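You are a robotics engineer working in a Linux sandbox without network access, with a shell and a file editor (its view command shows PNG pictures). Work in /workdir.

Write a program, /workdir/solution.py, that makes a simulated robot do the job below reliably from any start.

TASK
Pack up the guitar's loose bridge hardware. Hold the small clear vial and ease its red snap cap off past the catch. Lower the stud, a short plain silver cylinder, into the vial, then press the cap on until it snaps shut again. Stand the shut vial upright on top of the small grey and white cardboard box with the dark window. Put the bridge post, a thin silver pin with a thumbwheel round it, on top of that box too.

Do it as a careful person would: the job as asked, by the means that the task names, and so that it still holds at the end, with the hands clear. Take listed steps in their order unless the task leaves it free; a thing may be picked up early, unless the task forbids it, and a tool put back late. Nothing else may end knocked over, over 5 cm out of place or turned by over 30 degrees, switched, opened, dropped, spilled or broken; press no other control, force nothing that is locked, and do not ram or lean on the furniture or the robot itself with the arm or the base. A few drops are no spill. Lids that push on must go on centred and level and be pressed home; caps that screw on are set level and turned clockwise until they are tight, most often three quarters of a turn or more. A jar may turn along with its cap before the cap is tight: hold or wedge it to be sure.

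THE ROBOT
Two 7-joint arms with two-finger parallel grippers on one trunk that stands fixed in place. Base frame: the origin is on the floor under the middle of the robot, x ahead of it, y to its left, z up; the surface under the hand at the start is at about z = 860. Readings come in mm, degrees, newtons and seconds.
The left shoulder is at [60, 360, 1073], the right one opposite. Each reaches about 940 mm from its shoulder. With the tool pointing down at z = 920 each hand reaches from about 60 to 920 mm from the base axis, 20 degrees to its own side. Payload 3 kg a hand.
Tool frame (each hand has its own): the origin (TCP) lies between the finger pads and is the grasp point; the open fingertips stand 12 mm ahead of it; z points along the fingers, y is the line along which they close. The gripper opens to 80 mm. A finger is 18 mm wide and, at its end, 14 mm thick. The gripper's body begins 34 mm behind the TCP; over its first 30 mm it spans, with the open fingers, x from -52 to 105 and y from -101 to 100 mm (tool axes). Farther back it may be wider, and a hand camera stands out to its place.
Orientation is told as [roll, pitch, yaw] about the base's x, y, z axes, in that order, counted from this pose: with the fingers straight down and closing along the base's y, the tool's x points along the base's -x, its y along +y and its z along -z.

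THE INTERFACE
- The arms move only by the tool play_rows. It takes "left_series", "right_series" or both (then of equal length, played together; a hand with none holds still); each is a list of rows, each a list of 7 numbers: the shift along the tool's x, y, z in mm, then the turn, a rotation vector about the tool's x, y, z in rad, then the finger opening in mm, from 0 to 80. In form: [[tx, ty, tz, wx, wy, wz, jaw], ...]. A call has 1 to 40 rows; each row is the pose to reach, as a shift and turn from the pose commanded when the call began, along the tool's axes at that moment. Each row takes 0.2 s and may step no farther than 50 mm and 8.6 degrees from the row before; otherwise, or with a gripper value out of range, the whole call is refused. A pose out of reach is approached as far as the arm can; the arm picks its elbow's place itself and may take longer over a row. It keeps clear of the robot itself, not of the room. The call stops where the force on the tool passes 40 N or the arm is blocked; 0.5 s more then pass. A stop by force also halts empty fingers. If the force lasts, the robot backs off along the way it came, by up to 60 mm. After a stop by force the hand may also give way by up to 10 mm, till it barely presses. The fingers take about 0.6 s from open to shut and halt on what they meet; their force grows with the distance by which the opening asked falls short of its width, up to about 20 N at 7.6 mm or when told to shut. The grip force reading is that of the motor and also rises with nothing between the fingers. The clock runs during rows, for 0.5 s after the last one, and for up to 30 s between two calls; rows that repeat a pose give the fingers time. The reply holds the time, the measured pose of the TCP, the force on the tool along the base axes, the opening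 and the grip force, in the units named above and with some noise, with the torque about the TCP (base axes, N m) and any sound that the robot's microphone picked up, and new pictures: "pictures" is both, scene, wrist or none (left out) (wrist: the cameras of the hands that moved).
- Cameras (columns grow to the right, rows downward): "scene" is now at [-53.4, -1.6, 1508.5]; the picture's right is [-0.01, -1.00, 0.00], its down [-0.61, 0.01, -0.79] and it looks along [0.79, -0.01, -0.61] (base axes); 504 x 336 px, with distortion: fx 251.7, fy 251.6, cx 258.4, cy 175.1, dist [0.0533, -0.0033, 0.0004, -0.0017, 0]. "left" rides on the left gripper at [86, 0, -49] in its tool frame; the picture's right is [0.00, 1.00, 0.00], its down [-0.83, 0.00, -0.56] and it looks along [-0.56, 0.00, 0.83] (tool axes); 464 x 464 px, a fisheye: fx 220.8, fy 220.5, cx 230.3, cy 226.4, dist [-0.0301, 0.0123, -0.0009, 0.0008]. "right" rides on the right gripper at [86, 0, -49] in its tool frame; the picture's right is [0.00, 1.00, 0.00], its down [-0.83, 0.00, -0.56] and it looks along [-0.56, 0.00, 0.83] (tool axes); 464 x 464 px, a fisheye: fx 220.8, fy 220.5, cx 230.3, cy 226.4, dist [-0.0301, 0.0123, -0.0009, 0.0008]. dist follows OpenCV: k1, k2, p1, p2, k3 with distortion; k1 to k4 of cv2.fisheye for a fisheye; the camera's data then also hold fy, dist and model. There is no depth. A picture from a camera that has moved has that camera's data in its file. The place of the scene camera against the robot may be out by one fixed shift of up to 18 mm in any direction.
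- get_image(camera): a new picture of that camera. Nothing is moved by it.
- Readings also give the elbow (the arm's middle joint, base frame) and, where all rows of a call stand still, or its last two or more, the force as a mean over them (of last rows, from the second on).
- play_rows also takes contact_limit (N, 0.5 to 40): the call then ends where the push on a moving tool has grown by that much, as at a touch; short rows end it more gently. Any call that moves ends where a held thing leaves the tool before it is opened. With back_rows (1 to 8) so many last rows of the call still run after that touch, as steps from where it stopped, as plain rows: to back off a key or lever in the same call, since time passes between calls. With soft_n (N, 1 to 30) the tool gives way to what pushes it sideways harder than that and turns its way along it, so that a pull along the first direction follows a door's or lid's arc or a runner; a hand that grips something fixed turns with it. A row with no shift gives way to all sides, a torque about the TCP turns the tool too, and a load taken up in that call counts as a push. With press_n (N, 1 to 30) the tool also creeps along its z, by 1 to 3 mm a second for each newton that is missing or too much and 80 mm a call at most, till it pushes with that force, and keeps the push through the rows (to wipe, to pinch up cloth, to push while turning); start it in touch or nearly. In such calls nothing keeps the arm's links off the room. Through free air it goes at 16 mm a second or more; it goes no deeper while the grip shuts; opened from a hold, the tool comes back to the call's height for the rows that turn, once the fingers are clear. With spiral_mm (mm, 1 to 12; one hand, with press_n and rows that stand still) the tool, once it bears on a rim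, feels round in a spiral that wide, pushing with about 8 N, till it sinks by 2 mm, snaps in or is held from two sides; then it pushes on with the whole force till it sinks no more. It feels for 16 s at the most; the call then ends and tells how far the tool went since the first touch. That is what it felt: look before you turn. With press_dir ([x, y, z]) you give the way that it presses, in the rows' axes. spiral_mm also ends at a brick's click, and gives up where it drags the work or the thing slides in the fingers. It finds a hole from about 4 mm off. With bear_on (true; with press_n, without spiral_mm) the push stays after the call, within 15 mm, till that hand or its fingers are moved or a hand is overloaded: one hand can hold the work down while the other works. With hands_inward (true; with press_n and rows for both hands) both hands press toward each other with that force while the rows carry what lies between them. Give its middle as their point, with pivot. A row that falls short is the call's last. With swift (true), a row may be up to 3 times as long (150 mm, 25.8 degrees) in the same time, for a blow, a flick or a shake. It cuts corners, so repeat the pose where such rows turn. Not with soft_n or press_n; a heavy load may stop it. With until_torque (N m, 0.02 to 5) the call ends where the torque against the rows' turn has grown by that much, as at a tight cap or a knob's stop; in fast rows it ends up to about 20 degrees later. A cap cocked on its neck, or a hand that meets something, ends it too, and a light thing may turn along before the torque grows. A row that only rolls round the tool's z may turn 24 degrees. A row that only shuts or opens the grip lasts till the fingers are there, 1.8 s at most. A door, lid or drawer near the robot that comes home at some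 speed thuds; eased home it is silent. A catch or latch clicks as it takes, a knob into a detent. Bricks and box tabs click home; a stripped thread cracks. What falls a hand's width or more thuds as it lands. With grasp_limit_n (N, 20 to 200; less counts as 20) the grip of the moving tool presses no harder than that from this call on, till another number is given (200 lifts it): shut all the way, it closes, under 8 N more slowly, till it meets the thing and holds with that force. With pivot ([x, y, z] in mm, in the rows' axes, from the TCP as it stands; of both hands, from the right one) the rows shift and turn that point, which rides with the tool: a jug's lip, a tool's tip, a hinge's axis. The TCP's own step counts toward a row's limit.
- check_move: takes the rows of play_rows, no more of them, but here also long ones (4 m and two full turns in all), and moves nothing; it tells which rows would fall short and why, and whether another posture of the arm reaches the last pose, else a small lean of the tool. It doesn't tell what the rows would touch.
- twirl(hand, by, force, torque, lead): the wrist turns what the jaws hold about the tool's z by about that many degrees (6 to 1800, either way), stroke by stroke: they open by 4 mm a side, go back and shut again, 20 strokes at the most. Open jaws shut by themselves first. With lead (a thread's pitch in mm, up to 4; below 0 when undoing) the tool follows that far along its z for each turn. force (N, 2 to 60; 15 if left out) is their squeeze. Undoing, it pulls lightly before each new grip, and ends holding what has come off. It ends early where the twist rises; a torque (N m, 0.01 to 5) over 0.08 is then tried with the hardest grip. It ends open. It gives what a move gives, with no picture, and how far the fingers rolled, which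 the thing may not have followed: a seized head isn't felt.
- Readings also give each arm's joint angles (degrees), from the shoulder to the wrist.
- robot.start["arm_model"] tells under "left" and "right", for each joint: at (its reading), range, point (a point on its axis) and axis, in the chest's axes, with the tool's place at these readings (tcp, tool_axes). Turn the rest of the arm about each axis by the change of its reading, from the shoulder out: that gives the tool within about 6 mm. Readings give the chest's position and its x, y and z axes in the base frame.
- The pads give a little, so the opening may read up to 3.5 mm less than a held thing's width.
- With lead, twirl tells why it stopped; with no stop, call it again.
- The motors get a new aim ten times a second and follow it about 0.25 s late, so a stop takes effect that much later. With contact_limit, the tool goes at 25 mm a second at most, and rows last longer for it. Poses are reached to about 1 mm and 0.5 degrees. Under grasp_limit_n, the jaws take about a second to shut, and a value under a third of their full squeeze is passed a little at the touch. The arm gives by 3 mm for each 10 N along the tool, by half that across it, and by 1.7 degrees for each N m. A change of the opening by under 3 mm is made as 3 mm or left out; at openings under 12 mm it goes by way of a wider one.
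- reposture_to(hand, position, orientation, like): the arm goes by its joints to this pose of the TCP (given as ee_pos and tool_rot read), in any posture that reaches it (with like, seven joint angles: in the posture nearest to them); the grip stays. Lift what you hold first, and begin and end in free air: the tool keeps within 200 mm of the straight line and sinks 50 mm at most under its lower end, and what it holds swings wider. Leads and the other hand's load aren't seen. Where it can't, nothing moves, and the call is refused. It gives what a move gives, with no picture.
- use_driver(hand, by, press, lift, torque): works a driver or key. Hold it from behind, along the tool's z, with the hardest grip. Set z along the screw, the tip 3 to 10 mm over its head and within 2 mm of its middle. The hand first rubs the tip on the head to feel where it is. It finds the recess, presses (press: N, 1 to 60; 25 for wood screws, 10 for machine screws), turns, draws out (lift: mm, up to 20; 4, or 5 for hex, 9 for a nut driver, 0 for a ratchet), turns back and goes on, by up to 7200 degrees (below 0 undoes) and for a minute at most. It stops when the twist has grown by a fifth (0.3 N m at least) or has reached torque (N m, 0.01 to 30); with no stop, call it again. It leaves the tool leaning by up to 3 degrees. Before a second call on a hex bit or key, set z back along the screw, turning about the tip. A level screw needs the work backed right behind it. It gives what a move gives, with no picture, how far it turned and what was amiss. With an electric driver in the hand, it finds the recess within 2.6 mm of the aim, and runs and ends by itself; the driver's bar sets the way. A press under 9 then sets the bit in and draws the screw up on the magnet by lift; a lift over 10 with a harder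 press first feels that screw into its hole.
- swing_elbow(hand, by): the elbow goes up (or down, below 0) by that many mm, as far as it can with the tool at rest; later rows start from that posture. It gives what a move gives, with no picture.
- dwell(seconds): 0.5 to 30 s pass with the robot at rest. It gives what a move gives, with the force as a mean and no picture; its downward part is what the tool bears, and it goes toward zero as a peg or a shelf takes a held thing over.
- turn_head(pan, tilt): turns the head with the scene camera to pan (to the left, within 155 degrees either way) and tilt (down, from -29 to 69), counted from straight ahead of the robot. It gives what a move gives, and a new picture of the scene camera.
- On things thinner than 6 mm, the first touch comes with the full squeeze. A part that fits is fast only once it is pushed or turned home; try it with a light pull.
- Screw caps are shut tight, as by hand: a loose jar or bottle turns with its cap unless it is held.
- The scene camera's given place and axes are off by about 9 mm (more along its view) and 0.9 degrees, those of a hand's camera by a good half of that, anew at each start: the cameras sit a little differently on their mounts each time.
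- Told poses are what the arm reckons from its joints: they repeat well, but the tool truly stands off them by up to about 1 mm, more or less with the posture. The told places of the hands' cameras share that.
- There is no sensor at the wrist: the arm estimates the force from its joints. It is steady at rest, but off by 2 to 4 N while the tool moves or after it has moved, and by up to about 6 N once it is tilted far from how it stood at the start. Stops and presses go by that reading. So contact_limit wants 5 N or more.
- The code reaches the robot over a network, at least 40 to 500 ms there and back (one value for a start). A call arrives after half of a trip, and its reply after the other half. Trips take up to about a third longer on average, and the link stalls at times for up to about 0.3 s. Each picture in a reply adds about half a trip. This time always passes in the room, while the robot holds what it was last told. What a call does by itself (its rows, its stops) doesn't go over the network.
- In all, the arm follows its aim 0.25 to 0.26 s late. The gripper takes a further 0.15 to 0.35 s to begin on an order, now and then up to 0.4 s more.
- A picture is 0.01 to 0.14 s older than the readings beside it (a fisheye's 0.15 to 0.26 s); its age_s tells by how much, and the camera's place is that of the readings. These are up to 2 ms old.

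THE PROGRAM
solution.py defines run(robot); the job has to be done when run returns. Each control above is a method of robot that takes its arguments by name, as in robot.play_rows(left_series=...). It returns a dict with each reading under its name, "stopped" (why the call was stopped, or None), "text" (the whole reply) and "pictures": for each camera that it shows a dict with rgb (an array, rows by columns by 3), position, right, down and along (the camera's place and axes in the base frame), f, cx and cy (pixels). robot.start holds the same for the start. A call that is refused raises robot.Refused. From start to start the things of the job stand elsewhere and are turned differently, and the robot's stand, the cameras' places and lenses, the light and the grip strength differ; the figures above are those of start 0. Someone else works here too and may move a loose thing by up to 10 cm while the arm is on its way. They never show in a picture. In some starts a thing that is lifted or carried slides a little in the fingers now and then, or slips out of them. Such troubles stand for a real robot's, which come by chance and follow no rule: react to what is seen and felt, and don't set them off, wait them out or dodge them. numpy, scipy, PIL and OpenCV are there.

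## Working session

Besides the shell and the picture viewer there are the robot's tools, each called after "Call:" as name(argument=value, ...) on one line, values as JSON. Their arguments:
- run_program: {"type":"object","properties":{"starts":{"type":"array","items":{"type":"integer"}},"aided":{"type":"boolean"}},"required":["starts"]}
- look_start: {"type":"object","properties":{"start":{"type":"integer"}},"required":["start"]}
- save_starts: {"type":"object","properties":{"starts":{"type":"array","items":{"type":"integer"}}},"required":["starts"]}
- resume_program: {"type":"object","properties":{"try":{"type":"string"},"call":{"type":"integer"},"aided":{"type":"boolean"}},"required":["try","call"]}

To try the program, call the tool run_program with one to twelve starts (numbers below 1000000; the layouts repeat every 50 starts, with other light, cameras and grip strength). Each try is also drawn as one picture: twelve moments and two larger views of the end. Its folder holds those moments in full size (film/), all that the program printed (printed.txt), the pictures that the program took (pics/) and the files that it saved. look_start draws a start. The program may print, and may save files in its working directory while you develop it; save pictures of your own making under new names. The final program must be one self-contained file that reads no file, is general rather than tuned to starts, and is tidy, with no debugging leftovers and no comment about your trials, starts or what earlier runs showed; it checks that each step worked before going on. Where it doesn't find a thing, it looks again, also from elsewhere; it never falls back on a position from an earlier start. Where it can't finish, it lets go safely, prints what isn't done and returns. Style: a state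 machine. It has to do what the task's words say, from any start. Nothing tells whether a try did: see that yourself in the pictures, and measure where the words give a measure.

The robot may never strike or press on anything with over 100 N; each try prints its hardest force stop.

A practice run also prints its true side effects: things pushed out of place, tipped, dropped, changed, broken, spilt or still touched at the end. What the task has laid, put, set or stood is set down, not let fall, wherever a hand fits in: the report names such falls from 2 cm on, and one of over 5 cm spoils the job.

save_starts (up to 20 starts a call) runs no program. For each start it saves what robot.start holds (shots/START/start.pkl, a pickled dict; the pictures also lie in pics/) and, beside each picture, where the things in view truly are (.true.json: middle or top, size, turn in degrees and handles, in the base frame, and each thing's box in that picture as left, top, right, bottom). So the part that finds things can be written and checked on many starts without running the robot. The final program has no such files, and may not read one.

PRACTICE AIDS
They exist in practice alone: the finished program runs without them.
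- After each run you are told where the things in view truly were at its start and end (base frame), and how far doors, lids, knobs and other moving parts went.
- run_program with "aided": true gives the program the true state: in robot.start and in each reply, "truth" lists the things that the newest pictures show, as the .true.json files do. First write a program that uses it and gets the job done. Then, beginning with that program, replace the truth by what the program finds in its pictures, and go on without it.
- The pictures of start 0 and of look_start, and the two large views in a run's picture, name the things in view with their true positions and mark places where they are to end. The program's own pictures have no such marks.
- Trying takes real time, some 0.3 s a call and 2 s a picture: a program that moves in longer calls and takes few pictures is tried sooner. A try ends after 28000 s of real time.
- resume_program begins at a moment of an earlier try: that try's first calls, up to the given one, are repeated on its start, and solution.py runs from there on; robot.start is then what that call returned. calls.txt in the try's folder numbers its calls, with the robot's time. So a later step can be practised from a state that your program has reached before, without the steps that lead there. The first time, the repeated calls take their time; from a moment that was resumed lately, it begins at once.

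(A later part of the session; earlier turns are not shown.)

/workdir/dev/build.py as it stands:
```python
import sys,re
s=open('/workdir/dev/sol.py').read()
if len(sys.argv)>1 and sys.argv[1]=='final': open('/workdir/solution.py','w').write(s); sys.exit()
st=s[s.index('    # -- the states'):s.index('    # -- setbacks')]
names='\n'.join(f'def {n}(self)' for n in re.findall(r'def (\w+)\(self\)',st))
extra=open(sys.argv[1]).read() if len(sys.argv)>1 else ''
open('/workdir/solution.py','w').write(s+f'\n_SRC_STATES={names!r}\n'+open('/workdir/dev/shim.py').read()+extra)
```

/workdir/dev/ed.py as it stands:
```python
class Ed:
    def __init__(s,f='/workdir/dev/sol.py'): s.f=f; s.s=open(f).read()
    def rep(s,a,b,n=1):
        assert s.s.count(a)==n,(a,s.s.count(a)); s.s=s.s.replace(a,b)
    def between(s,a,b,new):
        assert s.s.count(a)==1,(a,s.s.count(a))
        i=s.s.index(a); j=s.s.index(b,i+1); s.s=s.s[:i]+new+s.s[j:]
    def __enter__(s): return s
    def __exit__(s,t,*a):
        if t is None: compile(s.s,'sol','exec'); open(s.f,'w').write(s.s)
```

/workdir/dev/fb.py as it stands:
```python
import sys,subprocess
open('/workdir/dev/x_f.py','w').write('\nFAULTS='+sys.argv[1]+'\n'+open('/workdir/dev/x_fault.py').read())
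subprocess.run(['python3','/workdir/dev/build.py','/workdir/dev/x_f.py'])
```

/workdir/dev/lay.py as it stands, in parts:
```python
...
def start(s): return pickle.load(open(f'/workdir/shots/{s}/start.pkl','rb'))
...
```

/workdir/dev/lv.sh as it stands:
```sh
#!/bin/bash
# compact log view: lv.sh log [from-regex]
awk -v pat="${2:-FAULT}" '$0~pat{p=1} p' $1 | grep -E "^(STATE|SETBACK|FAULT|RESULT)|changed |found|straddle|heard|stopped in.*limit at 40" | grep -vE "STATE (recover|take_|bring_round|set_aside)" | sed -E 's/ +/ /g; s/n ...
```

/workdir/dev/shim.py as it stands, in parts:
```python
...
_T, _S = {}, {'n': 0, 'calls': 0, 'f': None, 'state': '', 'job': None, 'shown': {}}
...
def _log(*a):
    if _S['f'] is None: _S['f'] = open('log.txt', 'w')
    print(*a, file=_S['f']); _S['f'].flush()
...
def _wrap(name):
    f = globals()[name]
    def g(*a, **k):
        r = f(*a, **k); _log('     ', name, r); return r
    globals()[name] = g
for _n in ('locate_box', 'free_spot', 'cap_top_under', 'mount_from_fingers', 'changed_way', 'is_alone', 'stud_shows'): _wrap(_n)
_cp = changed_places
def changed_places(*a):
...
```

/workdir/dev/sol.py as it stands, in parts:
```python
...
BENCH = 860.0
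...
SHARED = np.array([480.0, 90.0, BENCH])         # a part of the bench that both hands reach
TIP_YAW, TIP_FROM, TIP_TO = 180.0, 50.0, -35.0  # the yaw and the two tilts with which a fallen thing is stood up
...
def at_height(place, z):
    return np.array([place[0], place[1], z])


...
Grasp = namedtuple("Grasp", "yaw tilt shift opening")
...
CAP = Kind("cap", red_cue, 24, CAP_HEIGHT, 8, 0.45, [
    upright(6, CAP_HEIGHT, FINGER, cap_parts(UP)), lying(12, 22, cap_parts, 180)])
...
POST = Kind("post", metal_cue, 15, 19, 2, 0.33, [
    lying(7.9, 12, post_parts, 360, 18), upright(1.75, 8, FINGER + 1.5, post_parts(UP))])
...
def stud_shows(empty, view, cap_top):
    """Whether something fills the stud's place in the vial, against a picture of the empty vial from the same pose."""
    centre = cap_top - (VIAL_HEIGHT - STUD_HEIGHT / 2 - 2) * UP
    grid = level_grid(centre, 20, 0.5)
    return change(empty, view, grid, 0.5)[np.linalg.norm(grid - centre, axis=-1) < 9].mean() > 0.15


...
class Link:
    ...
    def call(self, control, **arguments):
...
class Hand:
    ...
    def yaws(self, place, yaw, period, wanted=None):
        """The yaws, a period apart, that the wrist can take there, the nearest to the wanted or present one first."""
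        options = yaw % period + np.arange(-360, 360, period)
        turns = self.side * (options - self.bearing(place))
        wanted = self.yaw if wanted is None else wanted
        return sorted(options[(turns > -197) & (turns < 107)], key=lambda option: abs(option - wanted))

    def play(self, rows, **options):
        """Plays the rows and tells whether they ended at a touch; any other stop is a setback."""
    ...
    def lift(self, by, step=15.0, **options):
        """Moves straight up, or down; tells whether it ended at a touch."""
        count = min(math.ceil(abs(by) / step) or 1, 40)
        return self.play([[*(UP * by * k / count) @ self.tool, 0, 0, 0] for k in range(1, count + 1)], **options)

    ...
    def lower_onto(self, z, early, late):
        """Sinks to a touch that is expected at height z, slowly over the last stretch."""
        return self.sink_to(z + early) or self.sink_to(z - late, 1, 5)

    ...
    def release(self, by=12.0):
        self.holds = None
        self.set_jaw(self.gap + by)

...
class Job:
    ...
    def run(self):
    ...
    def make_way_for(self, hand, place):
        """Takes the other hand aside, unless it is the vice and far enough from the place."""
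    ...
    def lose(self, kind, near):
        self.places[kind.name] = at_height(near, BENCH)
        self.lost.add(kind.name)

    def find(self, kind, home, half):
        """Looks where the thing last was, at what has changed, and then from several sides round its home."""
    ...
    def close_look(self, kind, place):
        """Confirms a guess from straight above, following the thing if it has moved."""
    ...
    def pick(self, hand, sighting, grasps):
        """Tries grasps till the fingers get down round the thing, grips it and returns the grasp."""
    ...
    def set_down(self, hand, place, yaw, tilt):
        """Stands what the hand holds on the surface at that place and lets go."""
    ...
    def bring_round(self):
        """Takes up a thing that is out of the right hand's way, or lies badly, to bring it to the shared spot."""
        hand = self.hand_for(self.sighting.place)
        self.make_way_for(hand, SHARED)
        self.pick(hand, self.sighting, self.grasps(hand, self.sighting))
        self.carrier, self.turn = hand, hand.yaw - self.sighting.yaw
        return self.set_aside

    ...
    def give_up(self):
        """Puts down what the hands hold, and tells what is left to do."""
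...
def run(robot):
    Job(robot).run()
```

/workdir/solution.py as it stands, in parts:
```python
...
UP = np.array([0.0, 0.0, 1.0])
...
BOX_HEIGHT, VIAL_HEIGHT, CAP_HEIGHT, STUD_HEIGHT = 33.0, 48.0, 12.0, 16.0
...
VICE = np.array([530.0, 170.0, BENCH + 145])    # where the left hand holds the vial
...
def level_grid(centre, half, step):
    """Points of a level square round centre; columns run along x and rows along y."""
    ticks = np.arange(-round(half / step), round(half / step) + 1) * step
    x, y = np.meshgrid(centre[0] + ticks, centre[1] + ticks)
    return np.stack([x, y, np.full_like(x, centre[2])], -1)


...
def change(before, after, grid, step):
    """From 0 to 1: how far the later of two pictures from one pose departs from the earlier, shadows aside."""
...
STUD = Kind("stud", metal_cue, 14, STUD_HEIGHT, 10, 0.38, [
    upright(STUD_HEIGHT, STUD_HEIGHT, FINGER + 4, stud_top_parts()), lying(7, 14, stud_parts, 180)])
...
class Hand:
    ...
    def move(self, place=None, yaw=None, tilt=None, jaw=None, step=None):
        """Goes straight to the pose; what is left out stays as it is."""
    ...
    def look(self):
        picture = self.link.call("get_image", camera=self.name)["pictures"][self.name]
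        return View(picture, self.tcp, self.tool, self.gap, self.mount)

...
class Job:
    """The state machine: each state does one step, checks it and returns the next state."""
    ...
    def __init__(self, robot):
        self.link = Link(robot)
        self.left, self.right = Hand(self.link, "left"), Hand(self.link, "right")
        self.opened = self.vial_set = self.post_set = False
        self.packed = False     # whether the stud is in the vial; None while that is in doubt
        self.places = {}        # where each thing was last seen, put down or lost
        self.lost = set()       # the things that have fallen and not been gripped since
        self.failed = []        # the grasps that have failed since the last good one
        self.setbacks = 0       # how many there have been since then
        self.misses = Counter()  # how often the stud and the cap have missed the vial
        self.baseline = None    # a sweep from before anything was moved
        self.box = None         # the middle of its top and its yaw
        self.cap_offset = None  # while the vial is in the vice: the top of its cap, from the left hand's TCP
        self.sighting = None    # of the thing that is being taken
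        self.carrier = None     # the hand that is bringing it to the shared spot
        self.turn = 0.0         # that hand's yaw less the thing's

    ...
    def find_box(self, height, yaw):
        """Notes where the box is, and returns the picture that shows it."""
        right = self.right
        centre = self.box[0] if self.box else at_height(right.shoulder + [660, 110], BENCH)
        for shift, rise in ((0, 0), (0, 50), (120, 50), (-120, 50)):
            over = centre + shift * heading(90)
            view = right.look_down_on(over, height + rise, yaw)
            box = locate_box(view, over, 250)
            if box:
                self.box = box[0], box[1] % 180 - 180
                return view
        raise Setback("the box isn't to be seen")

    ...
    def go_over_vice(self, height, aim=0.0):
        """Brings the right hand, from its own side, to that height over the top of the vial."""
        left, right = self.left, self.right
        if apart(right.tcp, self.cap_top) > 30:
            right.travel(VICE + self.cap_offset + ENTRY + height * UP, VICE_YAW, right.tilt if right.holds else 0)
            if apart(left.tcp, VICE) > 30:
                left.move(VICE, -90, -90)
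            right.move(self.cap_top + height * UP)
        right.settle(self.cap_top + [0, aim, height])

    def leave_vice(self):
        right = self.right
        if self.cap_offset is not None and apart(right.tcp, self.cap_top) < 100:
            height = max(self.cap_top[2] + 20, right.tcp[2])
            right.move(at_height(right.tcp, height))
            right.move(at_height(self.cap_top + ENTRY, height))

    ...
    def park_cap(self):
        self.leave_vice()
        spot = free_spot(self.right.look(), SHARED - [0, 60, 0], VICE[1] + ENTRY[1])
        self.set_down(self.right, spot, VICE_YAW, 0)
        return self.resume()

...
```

```bash
cd /workdir/dev; python3 - <<'E'
from ed import Ed
with Ed() as e:
    e.rep('''                left.move(VICE, -90, -90)
            right.move(self.cap_top + height * UP)
''','''                left.move(VICE, -90, -90)
            if right.holds is STUD:
                self.empty_vial = left.look()
            right.move(self.cap_top + height * UP)
''')
    e.rep('''        right = self.right
        self.go_over_vice(60)
        right.move(self.cap_top + [0, 55, 60])
        self.packed = stud_shows(right.look(), self.cap_top)
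        self.leave_vice()
''','''        self.leave_vice()
        self.packed = stud_shows(self.empty_vial, self.left.look(), self.cap_top)
''')
    e.rep('''        self.sighting = None    # of the thing that is being taken
''','''        self.empty_vial = None  # the left camera's picture from just before the stud went in
        self.sighting = None    # of the thing that is being taken
''')
with Ed('/workdir/dev/shim.py') as e:
    e.rep("'is_alone', 'stud_shows'): _wrap(_n)\n","""'is_alone'): _wrap(_n)
_ss = stud_shows
def stud_shows(a, b, top):
    c = top - (VIAL_HEIGHT - STUD_HEIGHT / 2 - 2) * UP; g = level_grid(c, 20, 0.5); ch = change(a, b, g, 0.5); r = np.linalg.norm(g - c, axis=-1)
    x = _ss(a, b, top); _log('      stud_shows', x, f'{ch[r < 9].mean():.2f} ring {ch[r > 13].mean():.2f}'); return x
""")
E
cat > x_up.py <<'E'

# extra: a second picture of the empty vial from the check's pose, to see the measure's floor
_ins = Job.insert_stud
def _ins2(self):
    if not _S.get('floor'):
        _S['floor'] = 1; self.go_over_vice(22); self.leave_vice(); _log('FLOOR'); stud_shows(self.empty_vial, self.left.look(), self.cap_top)
    return _ins(self)
_ins2.__name__ = 'insert_stud'; Job.insert_stud = _ins2
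E
python3 fb.py "{25:[['insert_stud',150]],26:[['insert_stud',300]],27:[['insert_stud',380]],28:[['shut_vial',120]],29:[['shut_vial',200]],11:[['put_post',200]]}"; cat x_up.py >> x_f.py; python3 build.py x_f.py; tail -5 ../solution.py
```

```text
def _ins2(self):
    if not _S.get('floor'):
        _S['floor'] = 1; self.go_over_vice(22); self.leave_vice(); _log('FLOOR'); stud_shows(self.empty_vial, self.left.look(), self.cap_top)
    return _ins(self)
_ins2.__name__ = 'insert_stud'; Job.insert_stud = _ins2
```

Call:
run_program(starts=[25,26,27,28,29,11], aided=true)

```text
start 25: the program ran to its end; ended at 514 s after 330 calls; force stops 0; side effects: none; picture: runs/026_start25/film.png
truly, at the start (base frame, mm): fret wire vial middle [500.0, 100.0, 878.0], turned -90.0 degrees; tailpiece stud middle [797.0, -210.0, 868.0], turned -90.0 degrees; bridge box middle [748.0, -262.0, 876.0], turned -68.0 degrees; bridge post middle [450.0, 387.0, 867.0], turned -156.0 degrees; unfinished guitar body middle [548.0, -340.0, 899.0], turned -95.0 degrees; body routing template middle [471.0, -238.0, 868.0], turned -90.0 degrees; red vial cap middle [500.0, 100.0, 902.0], turned -90.0 degrees; green pencil middle [609.0, -467.0, 925.0], turned 121.0 degrees; box flap middle [723.0, -203.0, 877.0], turned to -0.0 degrees (shut 0.0, open 150.0); drill chuck key middle [732.0, -350.0, 869.0], turned -180.0 degrees; small yellow screwdriver middle [743.0, -366.0, 866.0], turned 43.0 degrees; amber screwdriver middle [764.0, -370.0, 868.0], turned 53.0 degrees; black centre punch middle [757.0, -423.0, 865.0], turned -123.0 degrees; pickup test box middle [739.0, -103.0, 880.0], turned -122.0 degrees; cavity cover template middle [645.0, -50.0, 862.0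], turned -90.0 degrees; test box level knob middle [752.0, -78.0, 903.0], turned to 0.0 degrees (shut 0.0, open 270.0)
truly, at the end (base frame, mm): fret wire vial middle [761.0, -298.0, 911.0], turned 94.0 degrees; tailpiece stud middle [761.0, -298.0, 904.0], turned 97.0 degrees; bridge box middle [748.0, -262.0, 876.0], turned -68.0 degrees; bridge post middle [732.0, -226.0, 900.0], turned 110.0 degrees; test box toggle switch middle [703.0, -130.0, 908.0], turned to 32.0 degrees (shut 32.0, open -32.0); box flap middle [723.0, -203.0, 877.0], turned to 0.0 degrees (shut 0.0, open 150.0); test box level knob middle [752.0, -78.0, 903.0], turned to 0.0 degrees (shut 0.0, open 270.0); pickup test box middle [739.0, -103.0, 880.0], turned -122.0 degrees; red vial cap middle [761.0, -298.0, 935.0], turned 88.0 degrees; vernier caliper middle [662.0, -42.0, 866.0], turned -106.0 degrees; cavity cover template middle [645.0, -50.0, 862.0], turned -90.0 degrees; caliper slider middle [684.0, 11.0, 867.0], slid to -0.0 (shut 0.0, open 110.0); drill chuck key middle [732.0, -350.0, 869.0], turned -180.0 degrees; amber screwdriver middle [764.0, -370.0, 868.0], turned 53.0 degrees; unfinished guitar body middle [548.0, -340.0, 899.0], turned -95.0 degrees; long steel ruler middle [922.0, -314.0, 886.0], turned -107.0 degrees
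truly, parts that move: box flap turns from 0 (shut) to 150 (open) degrees: -0 at the start, -0 to -0 on the way, 0 at the end; test box level knob turns from 0 (shut) to 270 (open) degrees: 0 at the start, 0 to 0 on the way, 0 at the end; middle bench drawer slides from 0 (shut) to 340 (open) mm: 0 at the start, 0 to 0 on the way, 0 at the end; caliper slider slides from 0 (shut) to 110 (open) mm: -0 at the start, -0 to -0 on the way, -0 at the end; test box toggle switch turns from 32 (shut) to -32 (open) degrees: 32 at the start, 32 to 32 on the way, 32 at the end; notebook cover turns from 0 (shut) to 175 (open) degrees: -0 at the start, -0 to -0 on the way, -0 at the end; right bench drawer slides from 0 (shut) to 340 (open) mm: 62 at the start, 62 to 62 on the way, 62 at the end
insert_stud: the stud slipped out of the right hand
insert_stud: the stud slipped out of the right hand
insert_stud: the stud slipped out of the right hand
The job is done.

start 26: the program ran to its end; ended at 289 s after 170 calls; force stops 0; side effects: none; picture: runs/026_start26/film.png
truly, at the start (base frame, mm): fret wire vial middle [500.0, 50.0, 878.0], turned -90.0 degrees; tailpiece stud middle [797.0, -260.0, 868.0], turned -90.0 degrees; bridge box middle [748.0, -312.0, 876.0], turned -68.0 degrees; bridge post middle [516.0, 177.0, 867.0], turned 114.0 degrees; unfinished guitar body middle [548.0, -390.0, 899.0], turned -95.0 degrees; green pencil middle [609.0, -517.0, 925.0], turned 121.0 degrees; body routing template middle [470.0, -288.0, 868.0], turned -90.0 degrees; box flap middle [723.0, -253.0, 877.0], turned to -0.0 degrees (shut 0.0, open 150.0); black humbucker pickup middle [820.0, 170.0, 869.0], turned -69.0 degrees; maple headstock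 veneer middle [695.0, 330.0, 861.0], turned -93.0 degrees; drill chuck key middle [732.0, -401.0, 869.0], turned -180.0 degrees; red vial cap middle [500.0, 50.0, 902.0], turned -90.0 degrees; small yellow screwdriver middle [743.0, -417.0, 866.0], turned 43.0 degrees; amber screwdriver middle [764.0, -421.0, 868.0], turned 53.0 degrees; test box level knob middle [752.0, -128.0, 903.0], turned to 0.0 degrees (shut 0.0, open 270.0); glue brush middle [800.0, 370.0, 867.0], turned -77.0 degrees
truly, at the end (base frame, mm): fret wire vial middle [760.0, -348.0, 911.0], turned 89.0 degrees; tailpiece stud middle [759.0, -348.0, 904.0], turned 84.0 degrees; bridge box middle [748.0, -312.0, 876.0], turned -68.0 degrees; bridge post middle [736.0, -286.0, 900.0], turned -73.0 degrees; test box toggle switch middle [703.0, -180.0, 908.0], turned to 32.0 degrees (shut 32.0, open -32.0); box flap middle [723.0, -253.0, 877.0], turned to 0.0 degrees (shut 0.0, open 150.0); test box level knob middle [752.0, -128.0, 903.0], turned to 0.0 degrees (shut 0.0, open 270.0); pickup test box middle [739.0, -153.0, 880.0], turned -122.0 degrees; red vial cap middle [760.0, -348.0, 935.0], turned 89.0 degrees; vernier caliper middle [662.0, -92.0, 866.0], turned -106.0 degrees; cavity cover template middle [645.0, -100.0, 862.0], turned -90.0 degrees; caliper slider middle [684.0, -39.0, 867.0], slid to -0.0 (shut 0.0, open 110.0); drill chuck key middle [732.0, -401.0, 869.0], turned -180.0 degrees; small yellow screwdriver middle [743.0, -417.0, 866.0], turned 43.0 degrees; amber screwdriver middle [764.0, -421.0, 868.0], turned 53.0 degrees; unfinished guitar body middle [548.0, -390.0, 899.0], turned -95.0 degrees
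truly, parts that move: box flap turns from 0 (shut) to 150 (open) degrees: -0 at the start, -0 to -0 on the way, 0 at the end; test box level knob turns from 0 (shut) to 270 (open) degrees: 0 at the start, 0 to 0 on the way, 0 at the end; middle bench drawer slides from 0 (shut) to 340 (open) mm: 0 at the start, 0 to 0 on the way, 0 at the end; caliper slider slides from 0 (shut) to 110 (open) mm: -0 at the start, -0 to -0 on the way, -0 at the end; test box toggle switch turns from 32 (shut) to -32 (open) degrees: 32 at the start, 32 to 32 on the way, 32 at the end; right bench drawer slides from 0 (shut) to 340 (open) mm: 62 at the start, 62 to 62 on the way, 62 at the end; notebook cover turns from 0 (shut) to 175 (open) degrees: -0 at the start, -0 to -0 on the way, -0 at the end
The job is done.

start 27: the program ran to its end; ended at 312 s after 188 calls; force stops 0; side effects: none; picture: runs/026_start27/film.png
truly, at the start (base frame, mm): fret wire vial middle [500.0, 50.0, 878.0], turned -90.0 degrees; tailpiece stud middle [797.0, -260.0, 868.0], turned -90.0 degrees; bridge box middle [748.0, -312.0, 876.0], turned -68.0 degrees; bridge post middle [561.0, 307.0, 867.0], turned 126.0 degrees; unfinished guitar body middle [548.0, -390.0, 899.0], turned -95.0 degrees; green pencil middle [609.0, -517.0, 925.0], turned 121.0 degrees; body routing template middle [470.0, -288.0, 868.0], turned -90.0 degrees; box flap middle [723.0, -253.0, 877.0], turned to -0.0 degrees (shut 0.0, open 150.0); drill chuck key middle [732.0, -401.0, 869.0], turned -180.0 degrees; small yellow screwdriver middle [743.0, -417.0, 866.0], turned 43.0 degrees; amber screwdriver middle [764.0, -421.0, 868.0], turned 53.0 degrees; red vial cap middle [500.0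, 50.0, 902.0], turned -90.0 degrees; black centre punch middle [756.0, -474.0, 865.0], turned -123.0 degrees; pickup test box middle [739.0, -153.0, 880.0], turned -122.0 degrees; test box level knob middle [752.0, -128.0, 903.0], turned to 0.0 degrees (shut 0.0, open 270.0); black humbucker pickup middle [820.0, 170.0, 869.0], turned -69.0 degrees
truly, at the end (base frame, mm): fret wire vial middle [761.0, -347.0, 911.0], turned 88.0 degrees; tailpiece stud middle [760.0, -348.0, 904.0], turned 97.0 degrees; bridge box middle [748.0, -312.0, 876.0], turned -68.0 degrees; bridge post middle [731.0, -275.0, 900.0], turned 114.0 degrees; test box toggle switch middle [703.0, -180.0, 908.0], turned to 32.0 degrees (shut 32.0, open -32.0); box flap middle [723.0, -253.0, 877.0], turned to 0.0 degrees (shut 0.0, open 150.0); test box level knob middle [752.0, -128.0, 903.0], turned to 0.0 degrees (shut 0.0, open 270.0); pickup test box middle [739.0, -153.0, 880.0], turned -122.0 degrees; red vial cap middle [761.0, -347.0, 935.0], turned 89.0 degrees; vernier caliper middle [662.0, -92.0, 866.0], turned -106.0 degrees; cavity cover template middle [645.0, -100.0, 862.0], turned -90.0 degrees; caliper slider middle [684.0, -39.0, 867.0], slid to -0.0 (shut 0.0, open 110.0); drill chuck key middle [732.0, -401.0, 869.0], turned -180.0 degrees; amber screwdriver middle [764.0, -421.0, 868.0], turned 53.0 degrees; unfinished guitar body middle [548.0, -390.0, 899.0], turned -95.0 degrees; long steel ruler middle [922.0, -364.0, 886.0], turned -107.0 degrees
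truly, parts that move: box flap turns from 0 (shut) to 150 (open) degrees: -0 at the start, -0 to -0 on the way, 0 at the end; test box level knob turns from 0 (shut) to 270 (open) degrees: 0 at the start, 0 to 0 on the way, 0 at the end; middle bench drawer slides from 0 (shut) to 340 (open) mm: 0 at the start, 0 to 0 on the way, 0 at the end; test box toggle switch turns from 32 (shut) to -32 (open) degrees: 32 at the start, 32 to 32 on the way, 32 at the end; caliper slider slides from 0 (shut) to 110 (open) mm: -0 at the start, -0 to -0 on the way, -0 at the end; notebook cover turns from 0 (shut) to 175 (open) degrees: -0 at the start, -0 to -0 on the way, -0 at the end; right bench drawer slides from 0 (shut) to 340 (open) mm: 62 at the start, 62 to 62 on the way, 62 at the end
The job is done.

start 28: the program ran to its end; ended at 402 s after 225 calls; force stops 0; side effects: none; picture: runs/026_start28/film.png
truly, at the start (base frame, mm): fret wire vial middle [550.0, 100.0, 878.0], turned -90.0 degrees; tailpiece stud middle [847.0, -210.0, 868.0], turned -90.0 degrees; bridge box middle [798.0, -262.0, 876.0], turned -68.0 degrees; bridge post middle [588.0, 205.0, 867.0], turned 59.0 degrees; red vial cap middle [550.0, 100.0, 902.0], turned -90.0 degrees; body routing template middle [520.0, -238.0, 868.0], turned -90.0 degrees; unfinished guitar body middle [598.0, -340.0, 899.0], turned -95.0 degrees; cavity cover template middle [695.0, -50.0, 862.0], turned -90.0 degrees; maple headstock veneer middle [745.0, 380.0, 861.0], turned -93.0 degrees; box flap middle [773.0, -203.0, 877.0], turned to -0.0 degrees (shut 0.0, open 150.0); green pencil middle [659.0, -467.0, 925.0], turned 121.0 degrees; caliper slider middle [734.0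, 11.0, 867.0], slid to -0.0 (shut 0.0, open 110.0); vernier caliper middle [712.0, -43.0, 866.0], turned -106.0 degrees; test box level knob middle [802.0, -78.0, 903.0], turned to 0.0 degrees (shut 0.0, open 270.0); pickup test box middle [789.0, -103.0, 880.0], turned -122.0 degrees; drill chuck key middle [782.0, -351.0, 869.0], turned -180.0 degrees
truly, at the end (base frame, mm): fret wire vial middle [812.0, -298.0, 911.0], turned 90.0 degrees; tailpiece stud middle [811.0, -298.0, 904.0], turned 95.0 degrees; bridge box middle [798.0, -262.0, 876.0], turned -68.0 degrees; bridge post middle [783.0, -224.0, 900.0], turned 112.0 degrees; test box toggle switch middle [753.0, -130.0, 908.0], turned to 32.0 degrees (shut 32.0, open -32.0); box flap middle [773.0, -203.0, 877.0], turned to -0.0 degrees (shut 0.0, open 150.0); test box level knob middle [802.0, -78.0, 903.0], turned to 0.0 degrees (shut 0.0, open 270.0); pickup test box middle [789.0, -103.0, 880.0], turned -122.0 degrees; red vial cap middle [812.0, -298.0, 935.0], turned -25.0 degrees; vernier caliper middle [712.0, -43.0, 866.0], turned -106.0 degrees; cavity cover template middle [695.0, -50.0, 862.0], turned -90.0 degrees; caliper slider middle [734.0, 11.0, 867.0], slid to -0.0 (shut 0.0, open 110.0); drill chuck key middle [782.0, -351.0, 869.0], turned -180.0 degrees; amber screwdriver middle [814.0, -371.0, 868.0], turned 53.0 degrees; unfinished guitar body middle [598.0, -340.0, 899.0], turned -95.0 degrees; long steel ruler middle [972.0, -314.0, 886.0], turned -107.0 degrees
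truly, parts that move: box flap turns from 0 (shut) to 150 (open) degrees: -0 at the start, -0 to -0 on the way, -0 at the end; caliper slider slides from 0 (shut) to 110 (open) mm: -0 at the start, -0 to -0 on the way, -0 at the end; test box level knob turns from 0 (shut) to 270 (open) degrees: 0 at the start, 0 to 0 on the way, 0 at the end; middle bench drawer slides from 0 (shut) to 340 (open) mm: 0 at the start, 0 to 0 on the way, 0 at the end; test box toggle switch turns from 32 (shut) to -32 (open) degrees: 32 at the start, 32 to 32 on the way, 32 at the end; ceiling spotlight switch turns from -28 (shut) to 28 (open) degrees: 28 at the start, 28 to 28 on the way, 28 at the end; bench lamp switch turns from -28 (shut) to 28 (open) degrees: 28 at the start, 28 to 28 on the way, 28 at the end; notebook cover turns from 0 (shut) to 175 (open) degrees: -0 at the start, -0 to -0 on the way, -0 at the end
shut_vial: the cap slipped out of the right hand
The job is done.

start 29: the program ran to its end; ended at 374 s after 224 calls; force stops 0; side effects: none; picture: runs/026_start29/film.png
truly, at the start (base frame, mm): fret wire vial middle [450.0, 150.0, 878.0], turned -90.0 degrees; tailpiece stud middle [747.0, -160.0, 868.0], turned -90.0 degrees; bridge box middle [698.0, -212.0, 876.0], turned -68.0 degrees; bridge post middle [535.0, 372.0, 867.0], turned 42.0 degrees; box flap middle [673.0, -153.0, 877.0], turned to -0.0 degrees (shut 0.0, open 150.0); red vial cap middle [450.0, 150.0, 902.0], turned -90.0 degrees; drill chuck key middle [682.0, -300.0, 869.0], turned -180.0 degrees; unfinished guitar body middle [498.0, -290.0, 899.0], turned -95.0 degrees; green pencil middle [559.0, -417.0, 925.0], turned 121.0 degrees; small yellow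 screwdriver middle [693.0, -316.0, 866.0], turned 43.0 degrees; amber screwdriver middle [714.0, -320.0, 868.0], turned 53.0 degrees; black humbucker pickup middle [770.0, 270.0, 869.0], turned -69.0 degrees; test box level knob middle [702.0, -28.0, 903.0], turned to 0.0 degrees (shut 0.0, open 270.0); maple headstock veneer middle [645.0, 430.0, 861.0], turned -93.0 degrees; pickup test box middle [689.0, -53.0, 880.0], turned -122.0 degrees; black centre punch middle [707.0, -373.0, 865.0], turned -123.0 degrees
truly, at the end (base frame, mm): fret wire vial middle [712.0, -246.0, 911.0], turned 93.0 degrees; tailpiece stud middle [710.0, -247.0, 904.0], turned 89.0 degrees; bridge box middle [698.0, -212.0, 876.0], turned -68.0 degrees; bridge post middle [681.0, -174.0, 900.0], turned 114.0 degrees; test box toggle switch middle [653.0, -80.0, 908.0], turned to 32.0 degrees (shut 32.0, open -32.0); box flap middle [674.0, -153.0, 877.0], turned to 0.0 degrees (shut 0.0, open 150.0); test box level knob middle [702.0, -28.0, 903.0], turned to 0.0 degrees (shut 0.0, open 270.0); pickup test box middle [689.0, -53.0, 880.0], turned -122.0 degrees; red vial cap middle [712.0, -246.0, 935.0], turned -20.0 degrees; vernier caliper middle [610.0, 10.0, 866.0], turned -107.0 degrees; cavity cover template middle [592.0, 4.0, 862.0], turned -91.0 degrees; caliper slider middle [633.0, 63.0, 867.0], slid to 0.0 (shut 0.0, open 110.0); drill chuck key middle [682.0, -300.0, 869.0], turned -180.0 degrees; small yellow screwdriver middle [693.0, -316.0, 866.0], turned 43.0 degrees; amber screwdriver middle [714.0, -320.0, 868.0], turned 53.0 degrees; unfinished guitar body middle [498.0, -290.0, 899.0], turned -95.0 degrees
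truly, parts that move: box flap turns from 0 (shut) to 150 (open) degrees: -0 at the start, -0 to -0 on the way, 0 at the end; test box level knob turns from 0 (shut) to 270 (open) degrees: 0 at the start, 0 to 0 on the way, 0 at the end; caliper slider slides from 0 (shut) to 110 (open) mm: -0 at the start, -0 to -0 on the way, 0 at the end; test box toggle switch turns from 32 (shut) to -32 (open) degrees: 32 at the start, 32 to 32 on the way, 32 at the end; middle bench drawer slides from 0 (shut) to 340 (open) mm: 0 at the start, 0 to 0 on the way, 0 at the end; bench lamp switch turns from -28 (shut) to 28 (open) degrees: 28 at the start, 28 to 28 on the way, 28 at the end; ceiling spotlight switch turns from -28 (shut) to 28 (open) degrees: 28 at the start, 28 to 28 on the way, 28 at the end; notebook cover turns from 0 (shut) to 175 (open) degrees: -0 at the start, -0 to -0 on the way, -0 at the end
shut_vial: the cap slipped out of the right hand
The job is done.

start 11: the program ran to its end; ended at 399 s after 226 calls; force stops 0; side effects: none; picture: runs/026_start11/film.png
truly, at the start (base frame, mm): fret wire vial middle [450.0, 50.0, 878.0], turned -90.0 degrees; tailpiece stud middle [747.0, -260.0, 868.0], turned -90.0 degrees; bridge box middle [698.0, -312.0, 876.0], turned -68.0 degrees; bridge post middle [542.0, 405.0, 867.0], turned 174.0 degrees; test box toggle switch middle [653.0, -180.0, 908.0], turned to 32.0 degrees (shut 32.0, open -32.0); box flap middle [673.0, -253.0, 877.0], turned to -0.0 degrees (shut 0.0, open 150.0); unfinished guitar body middle [498.0, -390.0, 899.0], turned -95.0 degrees; test box level knob middle [702.0, -128.0, 903.0], turned to 0.0 degrees (shut 0.0, open 270.0); maple headstock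 veneer middle [645.0, 330.0, 861.0], turned -93.0 degrees; pickup test box middle [689.0, -153.0, 880.0], turned -122.0 degrees; body routing template middle [421.0, -288.0, 868.0], turned -90.0 degrees; cavity cover template middle [595.0, -100.0, 862.0], turned -90.0 degrees; drill chuck key middle [682.0, -400.0, 869.0], turned -180.0 degrees; vernier caliper middle [612.0, -92.0, 866.0], turned -106.0 degrees; green pencil middle [559.0, -517.0, 925.0], turned 121.0 degrees; small yellow screwdriver middle [693.0, -416.0, 866.0], turned 43.0 degrees
truly, at the end (base frame, mm): fret wire vial middle [710.0, -347.0, 911.0], turned 89.0 degrees; tailpiece stud middle [708.0, -347.0, 904.0], turned 97.0 degrees; bridge box middle [698.0, -312.0, 876.0], turned -68.0 degrees; bridge post middle [681.0, -272.0, 900.0], turned 112.0 degrees; test box toggle switch middle [653.0, -180.0, 908.0], turned to 32.0 degrees (shut 32.0, open -32.0); box flap middle [673.0, -253.0, 877.0], turned to -0.0 degrees (shut 0.0, open 150.0); test box level knob middle [702.0, -128.0, 903.0], turned to 0.0 degrees (shut 0.0, open 270.0); pickup test box middle [689.0, -153.0, 880.0], turned -122.0 degrees; red vial cap middle [710.0, -347.0, 935.0], turned 89.0 degrees; vernier caliper middle [612.0, -92.0, 866.0], turned -106.0 degrees; cavity cover template middle [595.0, -100.0, 862.0], turned -90.0 degrees; caliper slider middle [634.0, -39.0, 867.0], slid to -0.0 (shut 0.0, open 110.0); drill chuck key middle [682.0, -400.0, 869.0], turned -180.0 degrees; amber screwdriver middle [714.0, -420.0, 868.0], turned 53.0 degrees; unfinished guitar body middle [498.0, -390.0, 899.0], turned -95.0 degrees; long steel ruler middle [872.0, -364.0, 886.0], turned -107.0 degrees
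truly, parts that move: test box toggle switch turns from 32 (shut) to -32 (open) degrees: 32 at the start, 32 to 32 on the way, 32 at the end; box flap turns from 0 (shut) to 150 (open) degrees: -0 at the start, -0 to -0 on the way, -0 at the end; test box level knob turns from 0 (shut) to 270 (open) degrees: 0 at the start, 0 to 0 on the way, 0 at the end; caliper slider slides from 0 (shut) to 110 (open) mm: -0 at the start, -0 to -0 on the way, -0 at the end; middle bench drawer slides from 0 (shut) to 340 (open) mm: 0 at the start, 0 to 0 on the way, 0 at the end; notebook cover turns from 0 (shut) to 175 (open) degrees: -0 at the start, -0 to -0 on the way, -0 at the end
put_post: the post slipped out of the right hand
The job is done.
```

```bash
cd /workdir/runs; for s in 25 26 27 28 29 11; do echo == $s; grep -E "stud_shows|FLOOR|FAULT|SETBACK|STATE (tip_up|bring_round)" 026_start$s/log.txt | cut -c1-120 | tr '\n' ';'; echo; done; ../dev/lv.sh 026_start25/log.txt FLOOR | head -60
```

```text
== 25
FAULT ['insert_stud', 150] [567.3  54.8 953. ];SETBACK the stud slipped out of the right hand;STATE bring_round;STATE tip_up;SETBACK the stud slipped out of the right hand;      stud_shows True 0.44 ring 0.04;STATE bring_round;
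== 26
FLOOR;      stud_shows False 0.00 ring 0.00;      stud_shows True 0.46 ring 0.02;
== 27
FLOOR;      stud_shows False 0.00 ring 0.01;      stud_shows True 0.39 ring 0.03;STATE bring_round;
== 28
FLOOR;      stud_shows False 0.00 ring 0.03;      stud_shows True 0.34 ring 0.02;FAULT ['shut_vial', 120] [ 542.5   40.7 1021.9];SETBACK the cap slipped out of the right hand;STATE bring_round;
== 29
FLOOR;      stud_shows False 0.00 ring 0.00;      stud_shows True 0.37 ring 0.03;FAULT ['shut_vial', 200] [ 570.2   45.2 1053.7];SETBACK the cap slipped out of the right hand;STATE bring_round;
== 11
FLOOR;      stud_shows False 0.00 ring 0.00;      stud_shows True 0.47 ring 0.00;STATE bring_round;FAULT ['put_post', 200] [591.1 -47.5 950.5];SETBACK the post slipped out of the right hand;
```

View /workdir/runs/026_start25/film.png

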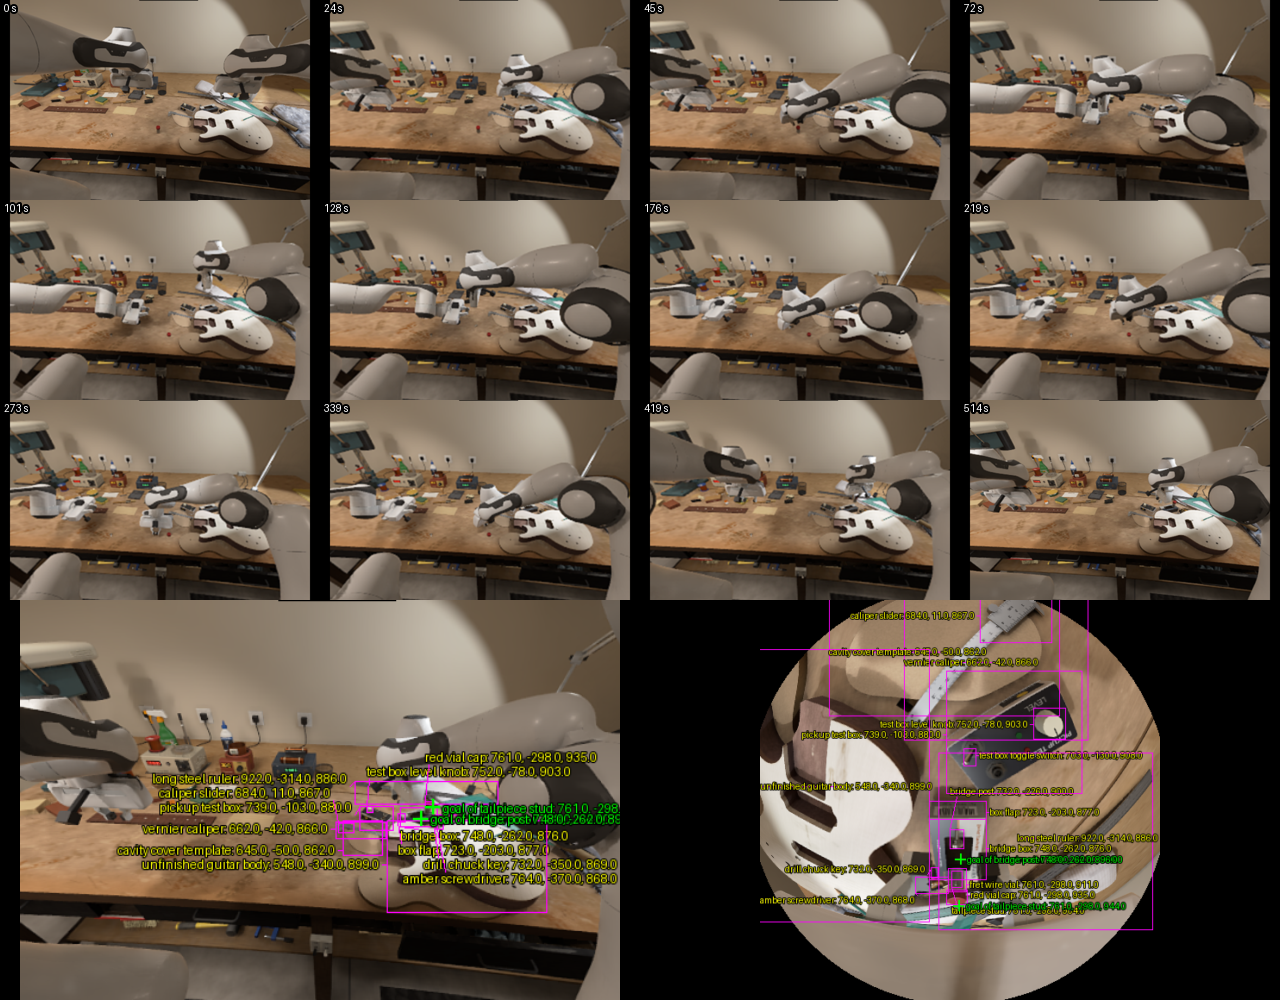

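```bash
cd /workdir/dev; sed -i 's/< 9\].mean() > 0.15/< 9].mean() > 0.12/' sol.py; cat > x_rare.py <<'E'

# rare situations, one for each start
import os as _os
_case = CASES.get(int(re.search(r'start(\d+)', _os.getcwd())[1]))
def _once(name, before):
    f = getattr(Job, name)
    def g(self):
        if not _S.get('did' + name):
            _S['did' + name] = 1; r = before(self)
            if r: return r
        return f(self)
    g.__name__ = name; setattr(Job, name, g)
def _turn_cap(job):
    job.leave_vice(); job.make_way_for(job.right, SHARED); r = job.right
    for hang in (21, 17):
        s = job.close_look(CAP, job.places['cap'])
        job.pick(r, s, [Grasp(TIP_YAW, TIP_FROM, 0, 43)]); r.hang = hang; p = at_height(r.tcp, BENCH)
        r.lift(35); r.move(tilt=TIP_TO); r.lower_onto(BENCH + 21, 12, 10); r.release(); r.lift(35); job.places['cap'] = p
    job.lose(CAP, p); _log('FAULT turned cap'); return job.recover
def _stand_post(job):
    s = job.find(POST, np.array([490, 290, BENCH]), 260); r = job.right; job.make_way_for(r, s.place)
    job.sighting = s; job.bring_round(); job.turn += 0
    h = job.carrier; yaw = h.yaws(SHARED, _POSTYAW + job.turn, 360)
    if not yaw: _log('NOYAW'); yaw = h.yaws(SHARED, _POSTYAW + job.turn, 180)
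    job.set_down(h, SHARED, yaw[0], 0); job.carrier = None
    s = job.close_look(POST, SHARED); job.pick(r, s, [Grasp(TIP_YAW, TIP_FROM, 0, 34)]); p = at_height(r.tcp, BENCH)
    r.lift(35); r.move(tilt=-25); r.lower_onto(BENCH + 21, 12, 10); r.release(); r.lift(35)
    job.lose(POST, p); _log('FAULT stood post'); return job.recover
_POSTYAW = 180
def _drop_vial(job):
    job.leave_vice(); l = job.left
    job.link.call('play_rows', left_series=[[0, 0, -10 * k, 0, 0, 0, 30] for k in range(1, 5)]); job.link.call('dwell', seconds=2)
    _log('FAULT open vial'); l.play([[0] * 6] * 3)
def _quit(job): job.give_up(); raise SystemExit
if _case == 'cap': _once('take_cap', _turn_cap)
if _case == 'post': _once('take_post', _stand_post)
if _case == 'open': _once('take_stud', _drop_vial)
if _case == 'openfull': _once('take_cap', _drop_vial)
if _case and _case.startswith('quit'):
    def _q(job): job.setbacks = 99; return job.take_cap
    _once(_case[5:], _q)
E
cat > rb.py <<'E'
import sys,subprocess
open('/workdir/dev/x_f.py','w').write('\nCASES='+sys.argv[1]+'\n'+open('/workdir/dev/x_rare.py').read())
subprocess.run(['python3','/workdir/dev/build.py','/workdir/dev/x_f.py'])
E
python3 rb.py "{12:'cap',13:'post',14:'open',15:'openfull',16:'quit_insert_stud',17:'quit_shut_vial'}"
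```

```text
(no output)
```

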